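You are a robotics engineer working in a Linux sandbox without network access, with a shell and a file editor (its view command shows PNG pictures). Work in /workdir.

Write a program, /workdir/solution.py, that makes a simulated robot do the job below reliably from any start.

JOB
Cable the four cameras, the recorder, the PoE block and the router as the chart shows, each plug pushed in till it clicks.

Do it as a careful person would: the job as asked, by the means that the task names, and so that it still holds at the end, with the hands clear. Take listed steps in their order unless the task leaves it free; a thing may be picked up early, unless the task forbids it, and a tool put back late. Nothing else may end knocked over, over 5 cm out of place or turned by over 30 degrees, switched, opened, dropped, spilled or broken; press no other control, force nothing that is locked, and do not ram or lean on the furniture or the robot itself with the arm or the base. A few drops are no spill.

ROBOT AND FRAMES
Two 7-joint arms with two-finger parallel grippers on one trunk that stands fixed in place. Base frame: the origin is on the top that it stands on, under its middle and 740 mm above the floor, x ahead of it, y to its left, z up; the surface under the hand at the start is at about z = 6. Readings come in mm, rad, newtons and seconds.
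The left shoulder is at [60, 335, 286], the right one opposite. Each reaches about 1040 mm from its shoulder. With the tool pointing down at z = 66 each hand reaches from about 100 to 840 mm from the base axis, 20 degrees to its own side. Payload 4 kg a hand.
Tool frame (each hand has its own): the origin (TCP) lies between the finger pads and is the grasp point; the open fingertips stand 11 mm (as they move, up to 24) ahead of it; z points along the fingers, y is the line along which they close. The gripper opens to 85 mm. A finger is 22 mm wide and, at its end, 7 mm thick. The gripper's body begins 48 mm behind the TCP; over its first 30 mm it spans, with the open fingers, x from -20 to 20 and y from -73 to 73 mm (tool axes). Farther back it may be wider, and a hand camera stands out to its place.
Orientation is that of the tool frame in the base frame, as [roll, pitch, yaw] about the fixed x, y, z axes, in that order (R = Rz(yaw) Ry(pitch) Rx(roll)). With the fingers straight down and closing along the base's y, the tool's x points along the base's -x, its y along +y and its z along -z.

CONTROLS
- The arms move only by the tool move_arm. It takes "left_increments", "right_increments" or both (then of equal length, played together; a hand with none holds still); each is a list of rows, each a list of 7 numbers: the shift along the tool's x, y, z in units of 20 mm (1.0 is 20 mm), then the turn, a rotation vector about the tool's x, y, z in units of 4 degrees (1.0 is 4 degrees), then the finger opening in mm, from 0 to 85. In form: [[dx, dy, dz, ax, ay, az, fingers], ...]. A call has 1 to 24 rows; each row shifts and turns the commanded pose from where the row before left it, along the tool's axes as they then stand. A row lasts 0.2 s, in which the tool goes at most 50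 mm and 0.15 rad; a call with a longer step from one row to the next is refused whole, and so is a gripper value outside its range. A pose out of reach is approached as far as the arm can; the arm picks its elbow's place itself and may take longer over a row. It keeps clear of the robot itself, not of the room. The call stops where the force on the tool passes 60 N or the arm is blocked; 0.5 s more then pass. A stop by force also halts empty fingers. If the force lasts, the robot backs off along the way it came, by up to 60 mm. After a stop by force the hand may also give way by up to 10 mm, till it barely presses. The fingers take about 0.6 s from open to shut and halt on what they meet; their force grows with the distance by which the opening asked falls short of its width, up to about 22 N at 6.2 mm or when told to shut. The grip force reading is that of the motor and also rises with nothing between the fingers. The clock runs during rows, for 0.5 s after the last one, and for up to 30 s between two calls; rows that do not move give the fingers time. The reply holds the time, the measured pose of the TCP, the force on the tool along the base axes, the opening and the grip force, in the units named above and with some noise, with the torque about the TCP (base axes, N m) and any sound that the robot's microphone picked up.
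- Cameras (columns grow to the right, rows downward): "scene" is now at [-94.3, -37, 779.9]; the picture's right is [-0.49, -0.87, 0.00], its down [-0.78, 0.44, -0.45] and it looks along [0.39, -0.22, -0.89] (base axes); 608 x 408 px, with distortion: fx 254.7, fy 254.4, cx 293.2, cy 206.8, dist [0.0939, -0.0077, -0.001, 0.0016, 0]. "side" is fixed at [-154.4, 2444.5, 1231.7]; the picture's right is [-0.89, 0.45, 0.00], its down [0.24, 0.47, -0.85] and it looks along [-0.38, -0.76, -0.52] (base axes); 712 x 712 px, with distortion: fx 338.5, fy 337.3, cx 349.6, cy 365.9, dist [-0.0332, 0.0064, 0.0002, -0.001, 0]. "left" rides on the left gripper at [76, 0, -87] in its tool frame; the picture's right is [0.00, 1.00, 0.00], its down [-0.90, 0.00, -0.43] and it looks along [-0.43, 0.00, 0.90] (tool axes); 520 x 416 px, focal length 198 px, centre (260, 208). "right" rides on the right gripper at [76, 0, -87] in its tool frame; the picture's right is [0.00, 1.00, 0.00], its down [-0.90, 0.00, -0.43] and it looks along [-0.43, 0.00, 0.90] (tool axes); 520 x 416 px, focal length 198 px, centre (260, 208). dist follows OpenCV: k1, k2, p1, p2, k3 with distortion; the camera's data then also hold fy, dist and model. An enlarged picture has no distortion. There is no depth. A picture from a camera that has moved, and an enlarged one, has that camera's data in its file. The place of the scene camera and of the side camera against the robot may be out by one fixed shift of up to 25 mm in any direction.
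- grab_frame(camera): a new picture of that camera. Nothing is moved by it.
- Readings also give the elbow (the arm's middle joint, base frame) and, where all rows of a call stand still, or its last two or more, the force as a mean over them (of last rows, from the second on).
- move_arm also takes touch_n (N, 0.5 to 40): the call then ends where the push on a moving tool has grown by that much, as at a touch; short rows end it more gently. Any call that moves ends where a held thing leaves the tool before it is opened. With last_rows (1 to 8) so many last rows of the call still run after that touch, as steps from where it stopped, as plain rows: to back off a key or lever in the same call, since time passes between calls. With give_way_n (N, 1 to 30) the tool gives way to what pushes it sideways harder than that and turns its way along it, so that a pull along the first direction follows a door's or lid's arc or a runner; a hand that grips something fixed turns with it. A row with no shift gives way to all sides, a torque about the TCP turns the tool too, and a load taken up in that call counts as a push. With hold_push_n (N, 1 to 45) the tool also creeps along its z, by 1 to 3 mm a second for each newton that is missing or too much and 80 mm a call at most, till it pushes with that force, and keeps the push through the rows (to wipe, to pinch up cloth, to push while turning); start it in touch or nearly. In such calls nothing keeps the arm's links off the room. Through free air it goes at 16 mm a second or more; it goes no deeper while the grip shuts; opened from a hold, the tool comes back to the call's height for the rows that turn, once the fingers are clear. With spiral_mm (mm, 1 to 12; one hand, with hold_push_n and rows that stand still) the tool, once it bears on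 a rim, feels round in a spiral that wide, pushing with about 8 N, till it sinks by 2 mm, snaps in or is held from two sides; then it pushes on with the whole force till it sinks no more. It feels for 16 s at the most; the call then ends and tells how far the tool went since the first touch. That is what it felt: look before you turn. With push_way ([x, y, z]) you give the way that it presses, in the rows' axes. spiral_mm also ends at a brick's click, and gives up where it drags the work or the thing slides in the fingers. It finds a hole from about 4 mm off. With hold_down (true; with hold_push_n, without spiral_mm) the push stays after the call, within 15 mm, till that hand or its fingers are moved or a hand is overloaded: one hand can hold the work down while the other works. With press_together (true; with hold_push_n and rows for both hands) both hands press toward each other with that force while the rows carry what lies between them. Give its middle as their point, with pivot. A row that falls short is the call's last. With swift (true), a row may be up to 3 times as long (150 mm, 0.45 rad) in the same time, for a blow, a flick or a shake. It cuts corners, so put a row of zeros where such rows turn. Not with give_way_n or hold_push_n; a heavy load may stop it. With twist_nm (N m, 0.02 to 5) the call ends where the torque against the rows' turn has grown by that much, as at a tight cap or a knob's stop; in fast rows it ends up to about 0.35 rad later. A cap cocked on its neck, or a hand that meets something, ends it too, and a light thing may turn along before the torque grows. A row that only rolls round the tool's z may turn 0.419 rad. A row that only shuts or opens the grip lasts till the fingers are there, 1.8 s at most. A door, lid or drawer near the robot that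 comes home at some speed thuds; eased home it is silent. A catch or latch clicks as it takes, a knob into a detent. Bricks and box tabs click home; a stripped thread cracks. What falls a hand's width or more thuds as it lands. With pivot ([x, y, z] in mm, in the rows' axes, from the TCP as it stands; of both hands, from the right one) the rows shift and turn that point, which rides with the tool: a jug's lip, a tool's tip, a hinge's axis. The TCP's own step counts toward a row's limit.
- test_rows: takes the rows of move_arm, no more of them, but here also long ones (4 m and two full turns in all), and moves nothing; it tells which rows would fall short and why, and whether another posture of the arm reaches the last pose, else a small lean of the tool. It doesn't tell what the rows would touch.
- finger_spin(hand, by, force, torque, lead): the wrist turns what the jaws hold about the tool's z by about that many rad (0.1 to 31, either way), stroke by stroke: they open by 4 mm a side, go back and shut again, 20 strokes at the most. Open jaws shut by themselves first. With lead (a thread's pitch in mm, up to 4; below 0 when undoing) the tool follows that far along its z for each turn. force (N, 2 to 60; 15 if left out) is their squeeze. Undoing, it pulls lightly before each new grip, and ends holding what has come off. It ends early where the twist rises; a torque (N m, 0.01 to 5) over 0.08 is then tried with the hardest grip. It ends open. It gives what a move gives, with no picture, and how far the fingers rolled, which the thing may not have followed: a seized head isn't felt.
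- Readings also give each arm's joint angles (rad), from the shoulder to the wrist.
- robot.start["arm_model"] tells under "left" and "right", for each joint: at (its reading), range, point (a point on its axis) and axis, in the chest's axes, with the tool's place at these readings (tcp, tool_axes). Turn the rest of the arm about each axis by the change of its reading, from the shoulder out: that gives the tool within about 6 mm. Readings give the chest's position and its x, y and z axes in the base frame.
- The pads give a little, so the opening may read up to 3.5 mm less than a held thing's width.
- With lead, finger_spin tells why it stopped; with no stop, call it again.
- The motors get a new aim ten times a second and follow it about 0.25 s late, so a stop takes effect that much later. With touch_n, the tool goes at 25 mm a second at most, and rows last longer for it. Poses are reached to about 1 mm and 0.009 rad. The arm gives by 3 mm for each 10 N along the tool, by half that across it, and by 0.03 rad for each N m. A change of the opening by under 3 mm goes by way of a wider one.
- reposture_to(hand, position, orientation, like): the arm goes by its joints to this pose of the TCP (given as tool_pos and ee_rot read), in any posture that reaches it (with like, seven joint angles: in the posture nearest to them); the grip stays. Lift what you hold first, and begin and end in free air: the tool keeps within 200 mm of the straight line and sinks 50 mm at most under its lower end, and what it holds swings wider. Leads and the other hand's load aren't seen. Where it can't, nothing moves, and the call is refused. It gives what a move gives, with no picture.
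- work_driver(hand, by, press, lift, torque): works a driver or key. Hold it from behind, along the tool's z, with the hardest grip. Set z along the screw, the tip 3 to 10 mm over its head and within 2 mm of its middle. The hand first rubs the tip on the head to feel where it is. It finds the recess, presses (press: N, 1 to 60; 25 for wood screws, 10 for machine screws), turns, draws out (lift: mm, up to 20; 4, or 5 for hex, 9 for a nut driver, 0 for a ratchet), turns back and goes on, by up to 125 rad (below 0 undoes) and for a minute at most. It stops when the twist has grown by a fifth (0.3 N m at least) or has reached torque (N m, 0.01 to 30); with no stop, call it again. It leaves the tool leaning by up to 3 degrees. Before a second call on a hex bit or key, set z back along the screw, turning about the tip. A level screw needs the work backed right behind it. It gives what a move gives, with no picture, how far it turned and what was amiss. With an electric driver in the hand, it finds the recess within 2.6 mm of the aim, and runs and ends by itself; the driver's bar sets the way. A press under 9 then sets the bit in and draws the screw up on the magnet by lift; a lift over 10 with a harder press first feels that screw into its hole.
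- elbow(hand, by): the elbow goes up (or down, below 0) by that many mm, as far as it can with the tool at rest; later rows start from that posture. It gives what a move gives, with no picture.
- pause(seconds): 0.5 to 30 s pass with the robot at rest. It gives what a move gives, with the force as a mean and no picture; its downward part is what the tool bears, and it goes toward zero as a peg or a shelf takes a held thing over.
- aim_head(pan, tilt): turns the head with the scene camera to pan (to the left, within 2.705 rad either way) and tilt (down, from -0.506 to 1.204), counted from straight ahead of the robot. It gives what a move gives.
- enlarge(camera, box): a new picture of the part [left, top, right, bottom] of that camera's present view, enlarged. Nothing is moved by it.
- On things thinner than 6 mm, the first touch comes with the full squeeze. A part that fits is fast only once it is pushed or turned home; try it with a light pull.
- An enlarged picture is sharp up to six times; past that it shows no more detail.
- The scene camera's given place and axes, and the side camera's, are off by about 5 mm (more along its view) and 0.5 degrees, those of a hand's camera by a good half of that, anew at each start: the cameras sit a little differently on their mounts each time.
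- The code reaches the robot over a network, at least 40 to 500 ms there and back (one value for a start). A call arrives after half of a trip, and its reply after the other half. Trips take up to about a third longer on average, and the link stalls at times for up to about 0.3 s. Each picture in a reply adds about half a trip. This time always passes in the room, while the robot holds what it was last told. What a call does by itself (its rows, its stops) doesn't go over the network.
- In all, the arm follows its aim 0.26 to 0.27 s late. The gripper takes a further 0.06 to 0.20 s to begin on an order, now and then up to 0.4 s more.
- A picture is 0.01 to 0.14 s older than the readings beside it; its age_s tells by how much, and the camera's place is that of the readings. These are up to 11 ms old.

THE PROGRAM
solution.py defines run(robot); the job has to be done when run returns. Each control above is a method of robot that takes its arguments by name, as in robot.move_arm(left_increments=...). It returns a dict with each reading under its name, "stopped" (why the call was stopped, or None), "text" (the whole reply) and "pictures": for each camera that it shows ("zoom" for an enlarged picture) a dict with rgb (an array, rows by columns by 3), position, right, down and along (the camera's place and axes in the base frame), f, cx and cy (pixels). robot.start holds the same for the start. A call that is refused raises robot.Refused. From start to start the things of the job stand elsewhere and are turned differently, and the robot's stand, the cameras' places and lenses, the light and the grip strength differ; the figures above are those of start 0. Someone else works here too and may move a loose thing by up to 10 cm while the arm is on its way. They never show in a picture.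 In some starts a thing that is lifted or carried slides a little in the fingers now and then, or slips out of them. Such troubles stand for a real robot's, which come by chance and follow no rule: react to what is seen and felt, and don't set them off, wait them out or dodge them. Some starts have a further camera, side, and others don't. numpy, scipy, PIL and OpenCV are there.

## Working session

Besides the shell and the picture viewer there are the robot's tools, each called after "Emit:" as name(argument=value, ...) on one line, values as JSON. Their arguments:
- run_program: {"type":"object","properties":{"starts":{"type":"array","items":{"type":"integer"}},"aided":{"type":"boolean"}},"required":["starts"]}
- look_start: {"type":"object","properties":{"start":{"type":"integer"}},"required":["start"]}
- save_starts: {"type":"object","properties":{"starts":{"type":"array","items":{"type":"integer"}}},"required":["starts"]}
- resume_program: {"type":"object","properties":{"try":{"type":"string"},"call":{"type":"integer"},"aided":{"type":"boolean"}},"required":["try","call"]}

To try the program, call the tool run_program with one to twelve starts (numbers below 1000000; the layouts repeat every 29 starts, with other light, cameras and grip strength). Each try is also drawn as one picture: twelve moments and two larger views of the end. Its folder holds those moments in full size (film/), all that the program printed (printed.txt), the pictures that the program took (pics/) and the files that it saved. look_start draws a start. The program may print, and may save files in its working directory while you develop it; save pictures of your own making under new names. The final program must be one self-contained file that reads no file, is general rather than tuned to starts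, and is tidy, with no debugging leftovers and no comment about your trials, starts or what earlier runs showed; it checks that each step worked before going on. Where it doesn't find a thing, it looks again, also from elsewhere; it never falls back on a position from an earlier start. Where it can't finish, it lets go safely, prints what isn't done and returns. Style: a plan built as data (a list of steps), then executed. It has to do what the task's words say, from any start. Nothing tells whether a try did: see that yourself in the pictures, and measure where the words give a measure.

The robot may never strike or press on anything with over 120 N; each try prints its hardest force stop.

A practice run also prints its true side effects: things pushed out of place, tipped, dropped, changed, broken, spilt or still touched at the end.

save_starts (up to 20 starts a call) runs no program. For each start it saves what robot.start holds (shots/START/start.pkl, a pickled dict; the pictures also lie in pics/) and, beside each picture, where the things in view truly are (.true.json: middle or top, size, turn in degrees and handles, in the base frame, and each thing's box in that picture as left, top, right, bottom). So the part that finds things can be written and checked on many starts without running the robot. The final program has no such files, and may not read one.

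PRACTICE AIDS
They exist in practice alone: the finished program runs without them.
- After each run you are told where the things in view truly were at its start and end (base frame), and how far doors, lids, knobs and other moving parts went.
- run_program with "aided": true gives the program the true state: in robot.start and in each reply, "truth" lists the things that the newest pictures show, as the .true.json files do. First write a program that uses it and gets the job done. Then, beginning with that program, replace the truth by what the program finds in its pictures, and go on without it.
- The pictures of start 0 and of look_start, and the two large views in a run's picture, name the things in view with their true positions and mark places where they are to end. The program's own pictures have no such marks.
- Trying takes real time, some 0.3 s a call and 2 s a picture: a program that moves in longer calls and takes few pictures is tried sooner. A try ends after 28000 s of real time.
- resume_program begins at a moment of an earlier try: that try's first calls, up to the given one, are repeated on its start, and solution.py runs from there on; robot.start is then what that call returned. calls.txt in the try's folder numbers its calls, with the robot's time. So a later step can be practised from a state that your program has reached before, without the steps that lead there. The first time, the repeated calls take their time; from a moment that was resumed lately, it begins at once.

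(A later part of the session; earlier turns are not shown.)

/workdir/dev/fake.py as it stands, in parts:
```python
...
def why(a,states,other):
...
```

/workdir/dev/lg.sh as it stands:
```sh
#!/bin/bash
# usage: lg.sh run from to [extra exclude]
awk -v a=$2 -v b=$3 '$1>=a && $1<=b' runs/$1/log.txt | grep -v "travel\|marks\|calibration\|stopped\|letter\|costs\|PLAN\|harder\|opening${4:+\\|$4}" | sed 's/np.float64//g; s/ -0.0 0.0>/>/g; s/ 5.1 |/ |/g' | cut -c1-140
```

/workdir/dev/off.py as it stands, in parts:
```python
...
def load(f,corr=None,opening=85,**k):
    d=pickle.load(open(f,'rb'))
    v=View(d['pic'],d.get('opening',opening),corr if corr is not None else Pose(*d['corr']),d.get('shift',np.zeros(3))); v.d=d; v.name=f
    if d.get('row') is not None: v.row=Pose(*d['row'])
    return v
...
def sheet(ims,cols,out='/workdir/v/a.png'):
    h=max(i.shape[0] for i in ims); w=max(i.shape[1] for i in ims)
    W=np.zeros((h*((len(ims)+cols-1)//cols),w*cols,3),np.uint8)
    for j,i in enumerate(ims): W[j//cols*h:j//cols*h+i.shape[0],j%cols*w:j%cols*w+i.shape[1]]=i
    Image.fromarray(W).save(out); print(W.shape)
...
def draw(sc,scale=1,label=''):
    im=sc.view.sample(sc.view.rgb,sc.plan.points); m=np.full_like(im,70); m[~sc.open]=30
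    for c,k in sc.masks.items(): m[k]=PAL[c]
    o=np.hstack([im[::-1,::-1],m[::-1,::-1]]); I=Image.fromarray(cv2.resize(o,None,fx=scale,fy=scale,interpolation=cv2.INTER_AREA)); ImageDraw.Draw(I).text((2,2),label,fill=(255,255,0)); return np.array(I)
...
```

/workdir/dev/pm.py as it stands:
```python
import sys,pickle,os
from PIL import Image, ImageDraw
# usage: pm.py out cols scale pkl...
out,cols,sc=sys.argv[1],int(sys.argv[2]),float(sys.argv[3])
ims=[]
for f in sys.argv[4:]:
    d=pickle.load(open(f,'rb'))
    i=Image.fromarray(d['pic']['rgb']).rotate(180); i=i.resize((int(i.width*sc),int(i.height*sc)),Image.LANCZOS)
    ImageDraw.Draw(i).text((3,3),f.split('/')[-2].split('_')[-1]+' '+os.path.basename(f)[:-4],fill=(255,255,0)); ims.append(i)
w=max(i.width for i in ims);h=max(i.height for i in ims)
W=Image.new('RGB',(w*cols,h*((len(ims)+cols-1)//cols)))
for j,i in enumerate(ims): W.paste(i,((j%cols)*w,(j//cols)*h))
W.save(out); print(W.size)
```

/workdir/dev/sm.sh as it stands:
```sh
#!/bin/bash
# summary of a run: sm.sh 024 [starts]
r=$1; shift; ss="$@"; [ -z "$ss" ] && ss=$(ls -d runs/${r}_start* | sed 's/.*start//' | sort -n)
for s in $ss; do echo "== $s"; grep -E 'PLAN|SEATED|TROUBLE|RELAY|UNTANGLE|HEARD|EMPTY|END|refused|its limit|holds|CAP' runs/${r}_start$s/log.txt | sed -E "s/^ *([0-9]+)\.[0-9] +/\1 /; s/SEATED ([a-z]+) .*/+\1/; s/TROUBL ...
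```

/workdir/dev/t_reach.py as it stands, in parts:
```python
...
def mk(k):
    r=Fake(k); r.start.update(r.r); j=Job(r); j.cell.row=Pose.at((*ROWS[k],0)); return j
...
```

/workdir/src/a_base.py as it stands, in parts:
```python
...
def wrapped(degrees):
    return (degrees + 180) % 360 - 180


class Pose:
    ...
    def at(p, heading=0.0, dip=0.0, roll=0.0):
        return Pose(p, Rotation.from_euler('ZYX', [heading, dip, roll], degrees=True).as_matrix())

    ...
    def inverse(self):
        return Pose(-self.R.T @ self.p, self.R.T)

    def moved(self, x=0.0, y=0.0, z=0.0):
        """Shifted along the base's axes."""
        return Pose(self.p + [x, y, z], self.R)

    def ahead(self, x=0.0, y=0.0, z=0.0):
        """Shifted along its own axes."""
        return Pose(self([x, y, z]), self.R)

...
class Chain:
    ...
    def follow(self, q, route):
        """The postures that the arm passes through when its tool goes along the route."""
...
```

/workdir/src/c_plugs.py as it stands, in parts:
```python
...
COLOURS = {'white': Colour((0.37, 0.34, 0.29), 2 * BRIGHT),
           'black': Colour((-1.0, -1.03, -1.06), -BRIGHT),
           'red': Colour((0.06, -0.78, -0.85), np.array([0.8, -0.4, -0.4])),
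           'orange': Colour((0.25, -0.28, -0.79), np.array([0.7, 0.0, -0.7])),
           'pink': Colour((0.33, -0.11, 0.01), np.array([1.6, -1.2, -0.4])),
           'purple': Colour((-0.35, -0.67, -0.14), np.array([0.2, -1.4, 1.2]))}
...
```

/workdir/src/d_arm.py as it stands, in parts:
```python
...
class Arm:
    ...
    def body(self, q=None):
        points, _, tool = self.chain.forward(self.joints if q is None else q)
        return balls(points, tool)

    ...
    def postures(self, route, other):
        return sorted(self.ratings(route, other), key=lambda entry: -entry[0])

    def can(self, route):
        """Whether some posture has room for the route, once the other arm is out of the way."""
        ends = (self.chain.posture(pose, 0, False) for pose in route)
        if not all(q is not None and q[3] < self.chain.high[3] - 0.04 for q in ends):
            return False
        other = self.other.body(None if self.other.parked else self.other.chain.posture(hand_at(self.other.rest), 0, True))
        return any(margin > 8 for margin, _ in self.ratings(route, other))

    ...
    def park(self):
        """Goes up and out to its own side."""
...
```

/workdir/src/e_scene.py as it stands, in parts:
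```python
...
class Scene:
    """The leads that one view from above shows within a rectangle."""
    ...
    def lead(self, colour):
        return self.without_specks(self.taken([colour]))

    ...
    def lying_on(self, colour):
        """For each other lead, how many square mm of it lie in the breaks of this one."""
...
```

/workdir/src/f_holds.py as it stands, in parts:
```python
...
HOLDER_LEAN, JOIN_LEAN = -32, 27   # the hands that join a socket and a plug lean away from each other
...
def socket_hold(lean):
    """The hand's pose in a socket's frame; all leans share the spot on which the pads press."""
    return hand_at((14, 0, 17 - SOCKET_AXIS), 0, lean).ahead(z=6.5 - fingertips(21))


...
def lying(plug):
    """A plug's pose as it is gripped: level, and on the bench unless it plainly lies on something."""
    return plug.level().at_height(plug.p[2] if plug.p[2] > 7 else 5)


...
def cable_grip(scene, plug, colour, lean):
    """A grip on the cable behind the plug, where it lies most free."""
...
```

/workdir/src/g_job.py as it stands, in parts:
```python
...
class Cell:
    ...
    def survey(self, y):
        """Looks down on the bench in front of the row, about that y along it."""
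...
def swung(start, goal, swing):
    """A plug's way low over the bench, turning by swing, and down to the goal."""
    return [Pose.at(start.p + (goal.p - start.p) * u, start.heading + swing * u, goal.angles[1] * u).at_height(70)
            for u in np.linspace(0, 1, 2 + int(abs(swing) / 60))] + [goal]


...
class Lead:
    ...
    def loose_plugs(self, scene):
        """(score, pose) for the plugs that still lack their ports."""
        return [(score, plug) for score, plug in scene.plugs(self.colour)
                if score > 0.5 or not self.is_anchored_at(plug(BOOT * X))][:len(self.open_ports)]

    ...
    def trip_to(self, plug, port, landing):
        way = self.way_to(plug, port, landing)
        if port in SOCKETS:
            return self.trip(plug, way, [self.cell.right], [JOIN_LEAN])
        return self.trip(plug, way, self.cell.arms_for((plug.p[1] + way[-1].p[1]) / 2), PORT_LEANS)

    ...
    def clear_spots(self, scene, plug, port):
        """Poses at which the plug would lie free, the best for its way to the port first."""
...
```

View /workdir/v/a.png

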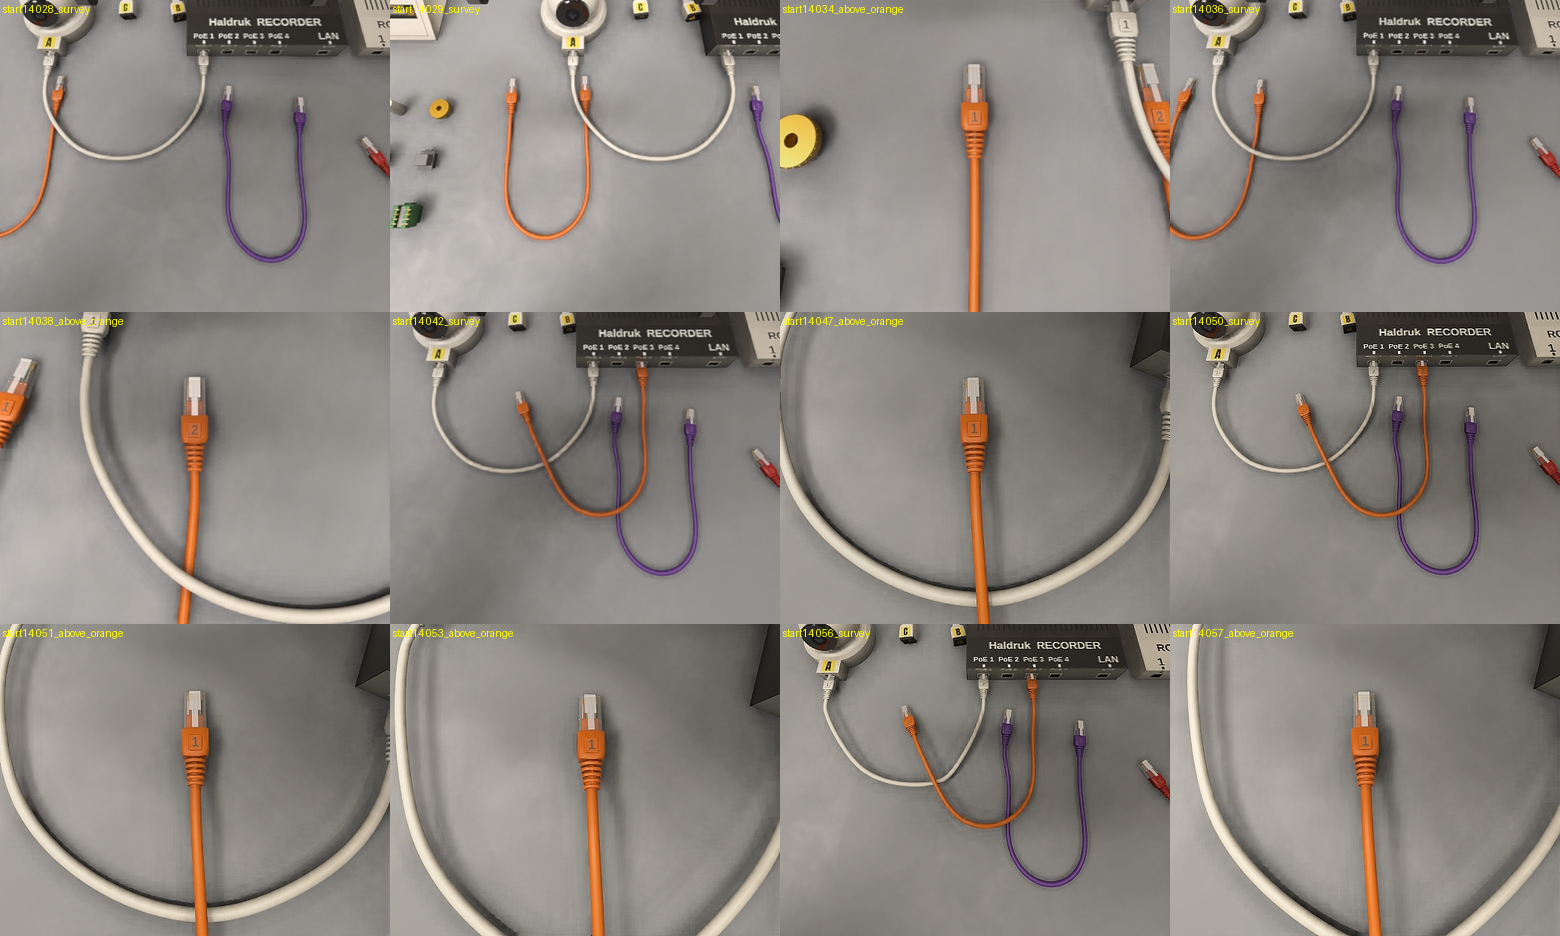

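```bash
cd /workdir; dev/lg.sh 024_start13 113 125 'poke\|#\|press\|letter' | cut -c1-130; grep -E 'travel' runs/024_start13/log.txt | awk '$1>113 && $1<126'; dev/lg.sh 024_start13 255 650 'poke\|#\|press\|letter\|ADV\|plugs\|held \|inspect\|grip\|take r\|pick\|way <\|repos' | cut -c1-130; echo; dev/lg.sh 024_start9 181 450 'poke\|#\|press\|letter\|ADV\|plugs\|repos\|socket' | cut -c1-130; echo;  dev/lg.sh 024_start27 512 560 'poke\|#\|press\|letter\|ADV\|plugs\|repos\|socket' | cut -c1-130; python3 dev/pm.py v/a.png 4 0.75 $(ls runs/024_start13/*sock*.pkl | tail -8)
```

```text
 113.8 UNTANGLE
 113.8    reposture left [-0.3, 0.58, -0.96, 1.75, 0.53, 1.1, 2.31] 2 37.75
 124.3 socket <98.9 85.1 8.6 | 2.6> 0.79
 124.3 socket <146.8 88.8 8.6 | -0.4> 0.79
 124.3 TROUBLE the left arm has no room for its way
 124.3 UNTANGLE
 113.8    travel left <459.5 193.2 190.0 | 180.0 -0.0 180.0> margin -34.19
 124.3    travel left <451.5 192.4 155.8 | 179.7 28.0 180.0> margin -1.85
 124.3    travel left <459.5 193.2 190.0 | 180.0 -0.0 180.0> margin 40.0
 256.9 socket <98.9 85.0 8.6 | 2.7> 0.79
 256.9 socket <146.7 88.7 8.6 | -0.5> 0.78
 270.9 socket near <146.2 88.6 9.1 | -0.1 1.9 -0.2> 0.81 lean 10
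 270.9 along 0
 277.9 take left 20.3 [0.98, 0.38, 0.68] [0.3, -0.5, 1.0]
 286.4    HEARD thud
 289.8 landed <8.0 101.5 8.9 | 0.3 -0.1 0.2> [1.3, -0.9, 0.2]
 313.8 plug from holder <0.9 0.2 0.0 | -0.2 0.0 -0.0> 0.68 0.9
 313.8 notch <-0.0 0.1 3.8 | -0.0> 0.78
 318.5 probe [0.0, 0.0] [3.19, 0.38, 0.24] [0.1, -1.2, -2.9] [2.8, -0.6, 8.9]
 329.7 probe [0.0, -0.2] [10.51, -0.21, 1.62] [5.9, -0.3, 0.3] [-4.7, -0.4, 1.0]
 347.3 SEATED orange camera C
 381.5 take left 13.7 [0.26, -0.06, -0.48] [0.8, -0.9, 1.1]
 426.1 SEATED white recorder PoE 1
 443.5 take left 13.7 [0.32, 0.31, -0.28] [0.1, 0.6, -0.1]
 493.6 SEATED white camera A
 573.5 SEATED red recorder PoE 2
 607.9 socket <27.1 102.4 8.6 | 17.7> 0.79
 607.9 socket <61.0 43.6 8.6 | 27.1> 0.8
 615.2 socket near <60.0 43.6 10.5 | 27.5 4.0 1.7> 0.82 lean 10
 615.2 along 0
 618.6 touched [-0.05, 0.75, 16.18]
 619.6 TROUBLE something lay in the fingers' way
 626.7 socket <26.9 102.3 8.6 | 17.4> 0.8
 626.7 socket <60.9 43.4 8.6 | 27.4> 0.8
 634.0 socket near <60.2 43.4 9.6 | 27.1 3.6 1.0> 0.82 lean 10
 634.0 along 0
 637.0 touched [0.26, 0.05, 23.38]
 638.0 TROUBLE something lay in the fingers' way
 645.0 socket <26.9 102.3 8.6 | 17.5> 0.79
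 645.0 socket <60.8 43.4 8.6 | 27.3> 0.8

 181.8 SEATED white camera A
 181.8 UNTANGLE
 187.4 pick 0.94 recorder PoE 3 <-153.0 53.5 4.9 | 31.5> True ('left', -10)
 195.5 inspect orange <-152.6 53.4 4.3 | 30.9 0.6 -0.6> 0.77 0.57 0.74
 195.5 grip (28, 13, (3.589870045663768), 0.0)
 202.4 take left 13.6 [1.88, -0.9, 0.87] [-0.4, -0.5, 0.6]
 204.2 held orange <-0.1 -0.3 0.1 | 0.6 0.3 -0.2> 0.69 0.9 front 6.72
 204.2 way <-42.3 -39.0 44.9 | 0.0>
 238.6 held orange <-0.3 0.5 -1.4 | 0.3 -8.3 -0.2> 0.76 0.9 front 10.93
 238.6 TROUBLE the orange plug does not sit well in the fingers
 250.2 pick 3.44 recorder PoE 3 <-70.6 -64.3 4.9 | 19.3> True ('left', 0)
 258.6 inspect orange <-71.7 -62.9 10.7 | 19.9 -2.8 -0.8> 0.77 0.67 0.73
 258.6 grip (19, 13, (5.499999999999999), 3)
 263.5 touched [0.04, -0.31, 2.62]
 266.5 take left 13.4 [0.24, -0.01, 3.52] [-0.1, 0.2, -0.8]
 268.2 held orange <-0.4 0.3 -0.5 | 0.0 -1.8 -0.1> 0.69 0.95 front 4.06
 268.2 way <-42.3 -39.0 44.9 | 0.0>
 297.4 held orange <0.6 0.3 -0.1 | -0.0 -4.5 0.0> 0.74 0.88 front 5.76
 313.6 SEATED orange recorder PoE 3
 315.9 pick 0.0 camera C <-132.6 30.8 4.9 | 38.2> True ('right', 27)
 330.0 inspect orange <-132.2 31.3 3.7 | 38.4 4.1 -0.5> 0.73 0.54 0.67
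 330.0 grip (28, 13, 2, 0.0)
 337.1 take right 13.6 [-0.15, -0.44, 0.86] [-1.1, -0.5, -0.1]
 338.9 held orange <-1.3 -0.3 -0.5 | 0.4 4.1 0.3> 0.51 0.84 front 3.94
 338.9 way <-150.0 -30.0 69.9 | 0.0 20.0 0.0>
 342.9 TROUBLE the right hand lost what it held
 350.4 pick 7 camera C <-102.8 72.5 4.9 | 43.3> True ('right', 27)
 364.3 inspect orange <-102.7 72.4 6.1 | 43.5 3.2 -0.8> 0.72 0.54 0.64
 364.3 grip None
 364.3 RELAY 19 13 to <-67.8 121.4 4.9 | -0.0>
 373.4 take right 13.5 [-0.42, 1.37, 0.52] [-0.1, -0.8, -0.2]
 396.9 pick 4.0 camera C <-62.5 111.0 4.9 | 36.8> True None
 405.3 inspect orange <-62.2 111.4 4.3 | 37.0 4.3 -0.4> 0.73 0.62 0.65
 405.3 grip None
 405.3 RELAY 28 13 to <-67.8 85.4 4.9 | -0.0>
 413.8 take left 12.9 [0.41, -0.31, 0.12] [0.0, 0.1, 0.4]
 418.1 TROUBLE the left hand lost what it held
 420.5 pick 0.0 camera C <-24.6 50.2 4.9 | 10.1> True ('right', 27)
 434.0 inspect orange <-25.6 50.8 6.8 | 10.8 5.4 3.4> 0.72 0.48 0.64
 434.0 grip (28, 13, 2, 0.0)
 440.8 take right 13.6 [-0.03, 0.58, -0.04] [0.0, 0.4, 0.1]
 442.5 held orange <-0.5 -0.3 1.6 | 0.6 5.5 0.8> 0.52 0.65 front 3.67
 442.5 way <-150.0 -30.0 69.9 | 0.0 20.0 0.0>

 512.1 SEATED red recorder PoE 2
 514.5 pick 0.0 camera B <-64.3 85.0 5.0 | 23.7> True ('right', 27)
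 522.7 inspect red <-64.8 85.1 5.5 | 24.0 8.8 1.4> 0.68 0.56 0.55
 522.7 grip (28, 13, 2, 0.0)
 530.2 take right 13.9 [0.13, 0.63, -0.64] [-0.1, 0.1, 1.0]
 532.0 held red <-0.9 -0.3 -0.6 | -0.3 7.4 -0.2> 0.33 0.08 front 4.05
 532.0 TROUBLE the red plug does not sit well in the fingers
 542.9 pick 4.0 camera B <-63.0 85.7 5.0 | 23.4> True ('right', 27)
 551.1 inspect red <-63.3 85.9 5.0 | 23.5 7.7 0.7> 0.68 0.56 0.55
 551.1 grip (28, 13, 2, 0.0)
 558.6 take right 13.3 [0.38, 0.02, -0.64] [0.0, -0.1, 1.0]
(1560, 624)
```

View /workdir/v/a.png

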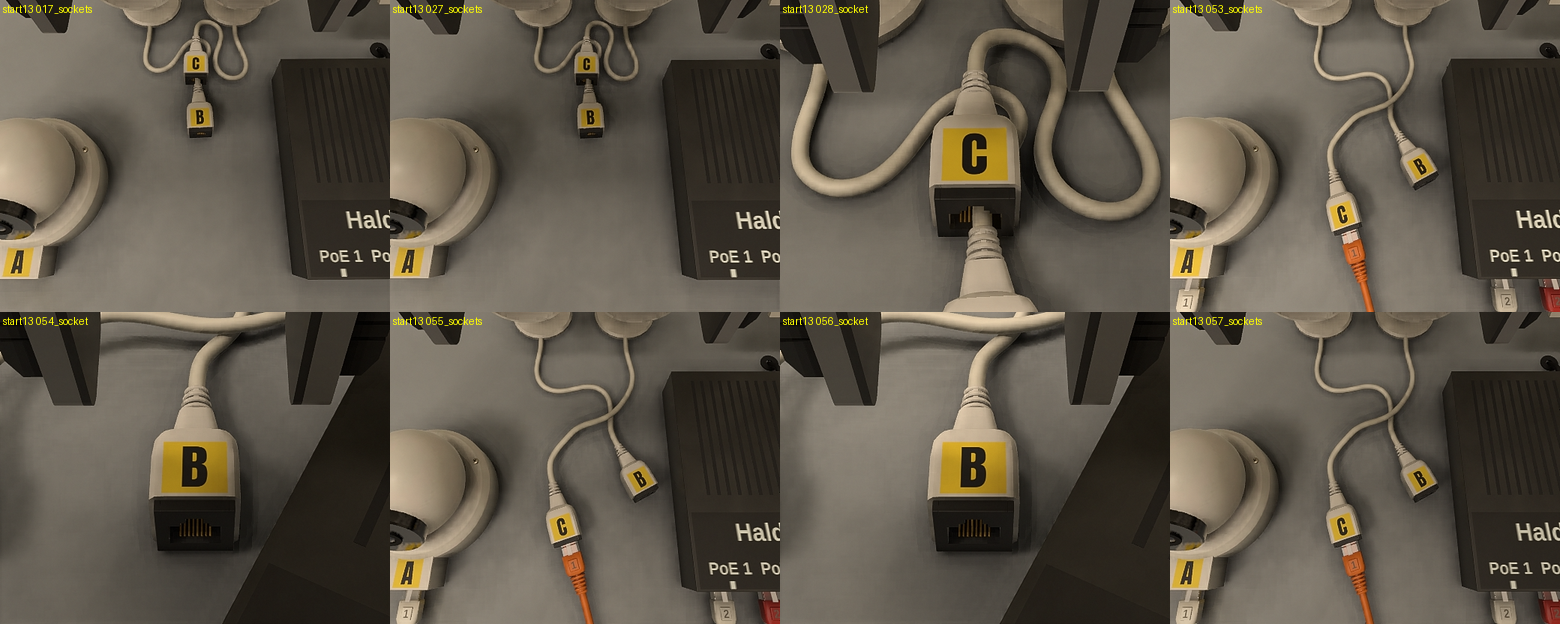

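```bash
cd /workdir
cat > dev/t_a.py <<'E'
exec(open('/workdir/dev/t_reach.py').read().split("if __name__")[0])
for k in (13,14,17,23):
  j=mk(k); c=j.cell; L=c.left; row=c.row; c.right.park()
  socket=row*Pose.at((146,88,8.6),0); place=row*Pose((8,62,8.6))
  for lean in (28,20,10):
    hand=socket*socket_hold(lean)
    r=[hand.ahead(z=-140), hand.ahead(z=-50), hand, hand.moved(z=30), place.moved(z=30) * socket_hold(lean),place * socket_hold(lean), place * socket_hold(HOLDER_LEAN + 6)]
    for rr in (r,r[:-1]):
        p=L.postures(rr,c.right.body()); print(k,lean,len(rr),p and round(p[0][0]),p and why(L,L.chain.follow(p[0][1],rr),c.right.body()))
# relay of pink in start 0
j=mk(0); c=j.cell; c.left.park(); c.seated={'camera D'}; lead=j.leads['pink']
f=sorted(glob.glob('runs/024_start0/*survey.pkl'))[-1]; v=load(f); c.row=v.row; m=v.tool.p-(45,0,290); sc=Scene(v,v.row,m[:2]-(190,250),m[:2]+(190,250),1.0)
plug=lead.loose_plugs(sc)[0][1]; print(c.row.inverse()*plug); R=c.right
for spot in list(lead.clear_spots(sc,plug,'PoE block 1'))[:25]:
    g=cable_grip(sc,plug,'pink',0); start=lying(plug); drawn=start.ahead(-40,0,4)
    route=[p*g.hold for p in (start.moved(z=45),start,drawn,*swung(drawn,spot.moved(z=20),wrapped(spot.heading-start.heading)),spot)]
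    print(c.row.inverse()*spot,R.can(route),bool(lead.trip_to(spot,'PoE block 1',None)),c.row.inverse()(route[2].p))
ims=[draw(sc,1,f)]
for s,i in ((0,1),(2,1),(2,2)):
    f=sorted(glob.glob(f'runs/024_start{s}/*survey.pkl'))[i]; v=load(f); m=v.tool.p-(45,0,290); sc=Scene(v,v.row,m[:2]-(190,250),m[:2]+(190,250),1.0); ims.append(draw(sc,1,f))
    print(s,{a:{b:round(x) for b,x in sc.lying_on(a).items() if x>3} for a in COLOURS})
sheet([cv2.resize(i,None,fx=.78,fy=.78,interpolation=cv2.INTER_AREA) for i in ims],2)
E
python3 dev/t_a.py
```

```text
13 28 7 -2 {'j4': -3, 'link-ob3': 3, 'hand-ob12': 15}
13 28 6 -2 {'j4': -3, 'hand-ob12': 15}
13 20 7 8 {'j4': 12, 'link-ob3': 3, 'hand-ob12': 15}
13 20 6 37 {'j4': 15, 'hand-ob12': 16}
13 10 7 8 {'link-ob3': 3, 'hand-ob4': 15, 'link-ob4': 17, 'hand-ob12': 15}
13 10 6 22 {'hand-ob4': 15, 'link-ob4': 17, 'hand-ob12': 16}
14 28 7 8 {'miss': 12, 'link-ob3': 3, 'hand-ob12': 15}
14 28 6 40 {'hand-ob12': 15}
14 20 7 8 {'link-ob3': 3, 'hand-ob12': 15}
14 20 6 38 {'hand-ob12': 16}
14 10 7 8 {'link-ob3': 3, 'hand-ob4': 15, 'link-ob4': 17, 'hand-ob12': 15}
14 10 6 22 {'hand-ob4': 15, 'link-ob4': 17, 'hand-ob12': 16}
17 28 7 7 {'link-ob3': 3, 'hand-ob12': 15}
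17 28 6 39 {'hand-ob12': 15}
17 20 7 8 {'link-ob3': 3, 'hand-ob12': 15}
17 20 6 38 {'hand-ob12': 16}
17 10 7 8 {'link-ob3': 3, 'hand-ob4': 15, 'link-ob4': 17, 'hand-ob12': 15}
17 10 6 22 {'hand-ob4': 15, 'link-ob4': 17, 'hand-ob12': 16}
23 28 7 7 {'j4': 4, 'link-ob3': 3, 'hand-ob12': 15}
23 28 6 17 {'j4': 5, 'hand-ob12': 15}
23 20 7 8 {'link-ob3': 3, 'hand-ob12': 15}
23 20 6 38 {'hand-ob12': 16}
23 10 7 8 {'link-ob3': 3, 'hand-ob4': 15, 'link-ob4': 17, 'hand-ob12': 15}
23 10 6 22 {'hand-ob4': 15, 'link-ob4': 17, 'hand-ob12': 16}
<-83.4 -433.7 5.8 | 22.6 -0.0 0.0>
<-80.3 -381.0 5.8 | -0.0 -0.0 0.0> False True [-222.9  -503.06   30.04]
<-128.3 -380.9 5.8 | -0.0 -0.0 0.0> False True [-222.9  -503.06   30.04]
<-68.2 -333.0 5.8 | -0.0 -0.0 0.0> False True [-222.9  -503.06   30.04]
<-104.2 -357.0 5.8 | 13.6 -0.0 0.0> False True [-222.9  -503.06   30.04]
<-104.4 -489.0 5.8 | -0.0 -0.0 0.0> False True [-222.9  -503.06   30.04]
<-164.3 -380.9 5.8 | 13.6 -0.0 0.0> False False [-222.9  -503.06   30.04]
<-140.5 -524.9 5.8 | -0.0 -0.0 0.0> False True [-222.9  -503.06   30.04]
<-140.4 -488.9 5.8 | 13.6 -0.0 0.0> False True [-222.9  -503.06   30.04]
<-188.5 -560.8 5.8 | -0.0 -0.0 0.0> False False [-222.9  -503.06   30.04]
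<-56.4 -477.0 5.8 | 13.6 -0.0 0.0> False True [-222.9  -503.06   30.04]
<-152.3 -440.9 5.8 | -0.0 -0.0 0.0> False True [-222.9  -503.06   30.04]
<-56.6 -585.0 5.8 | -0.0 -0.0 0.0> False False [-222.9  -503.06   30.04]
<-104.3 -429.0 5.8 | -0.0 -0.0 0.0> False True [-222.9  -503.06   30.04]
<-164.6 -596.9 5.8 | 6.8 -0.0 0.0> False False [-222.9  -503.06   30.04]
<-56.3 -441.0 5.8 | -0.0 -0.0 0.0> False True [-222.9  -503.06   30.04]
<-176.4 -488.9 5.8 | -0.0 -0.0 0.0> False False [-222.9  -503.06   30.04]
<-188.3 -404.8 5.8 | -0.0 -0.0 0.0> False False [-222.9  -503.06   30.04]
<-56.3 -405.0 5.8 | 13.6 -0.0 0.0> False True [-222.9  -503.06   30.04]
<-176.5 -524.9 5.8 | 13.6 -0.0 0.0> False True [-222.9  -503.06   30.04]
<-92.6 -609.0 5.8 | 6.8 -0.0 0.0> False False [-222.9  -503.06   30.04]
<-116.5 -549.0 5.8 | 13.6 -0.0 0.0> False False [-222.9  -503.06   30.04]
<-188.3 -440.8 5.8 | 13.6 -0.0 0.0> False False [-222.9  -503.06   30.04]
<-56.6 -633.0 5.8 | -0.0 -0.0 0.0> False False [-222.9  -503.06   30.04]
<-128.6 -632.9 5.8 | -0.0 -0.0 0.0> False False [-222.9  -503.06   30.04]
<-188.6 -632.8 5.8 | -0.0 -0.0 0.0> False False [-222.9  -503.06   30.04]
0 {'white': {}, 'black': {}, 'red': {'pink': 11}, 'orange': {}, 'pink': {'red': 53}, 'purple': {}}
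2 {'white': {}, 'black': {}, 'red': {}, 'orange': {}, 'pink': {}, 'purple': {'white': 30}}
2 {'white': {'purple': 29}, 'black': {}, 'red': {}, 'orange': {}, 'pink': {}, 'purple': {'white': 43}}
(592, 1560, 3)
```

View /workdir/v/a.png

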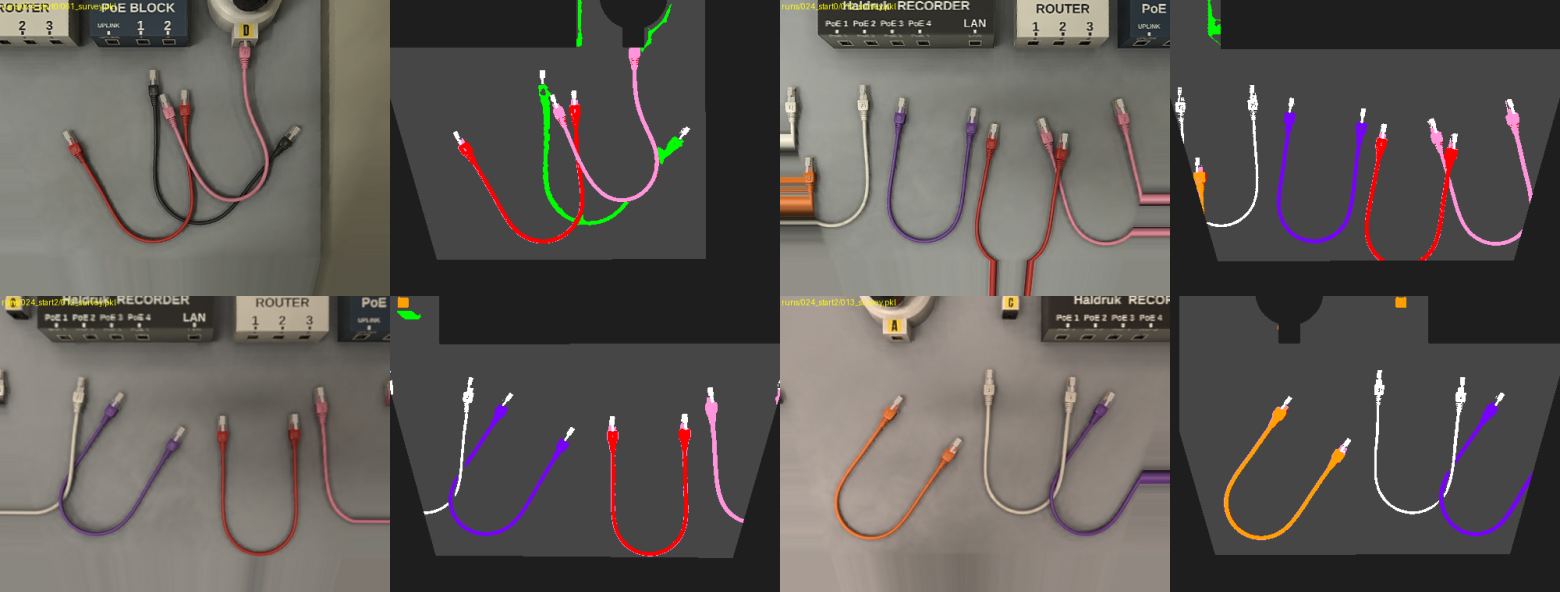

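```bash
cd /workdir; wc -l src/*.py
```

```text
  254 src/a_base.py
  124 src/b_pattern.py
   97 src/c_plugs.py
   50 src/c_sockets.py
  102 src/c_things.py
  234 src/d_arm.py
   94 src/e_scene.py
  186 src/f_holds.py
  670 src/g_job.py
   11 src/y_dev.py
   48 src/z_exp.py
   23 src/z_survey.py
 1893 total
```

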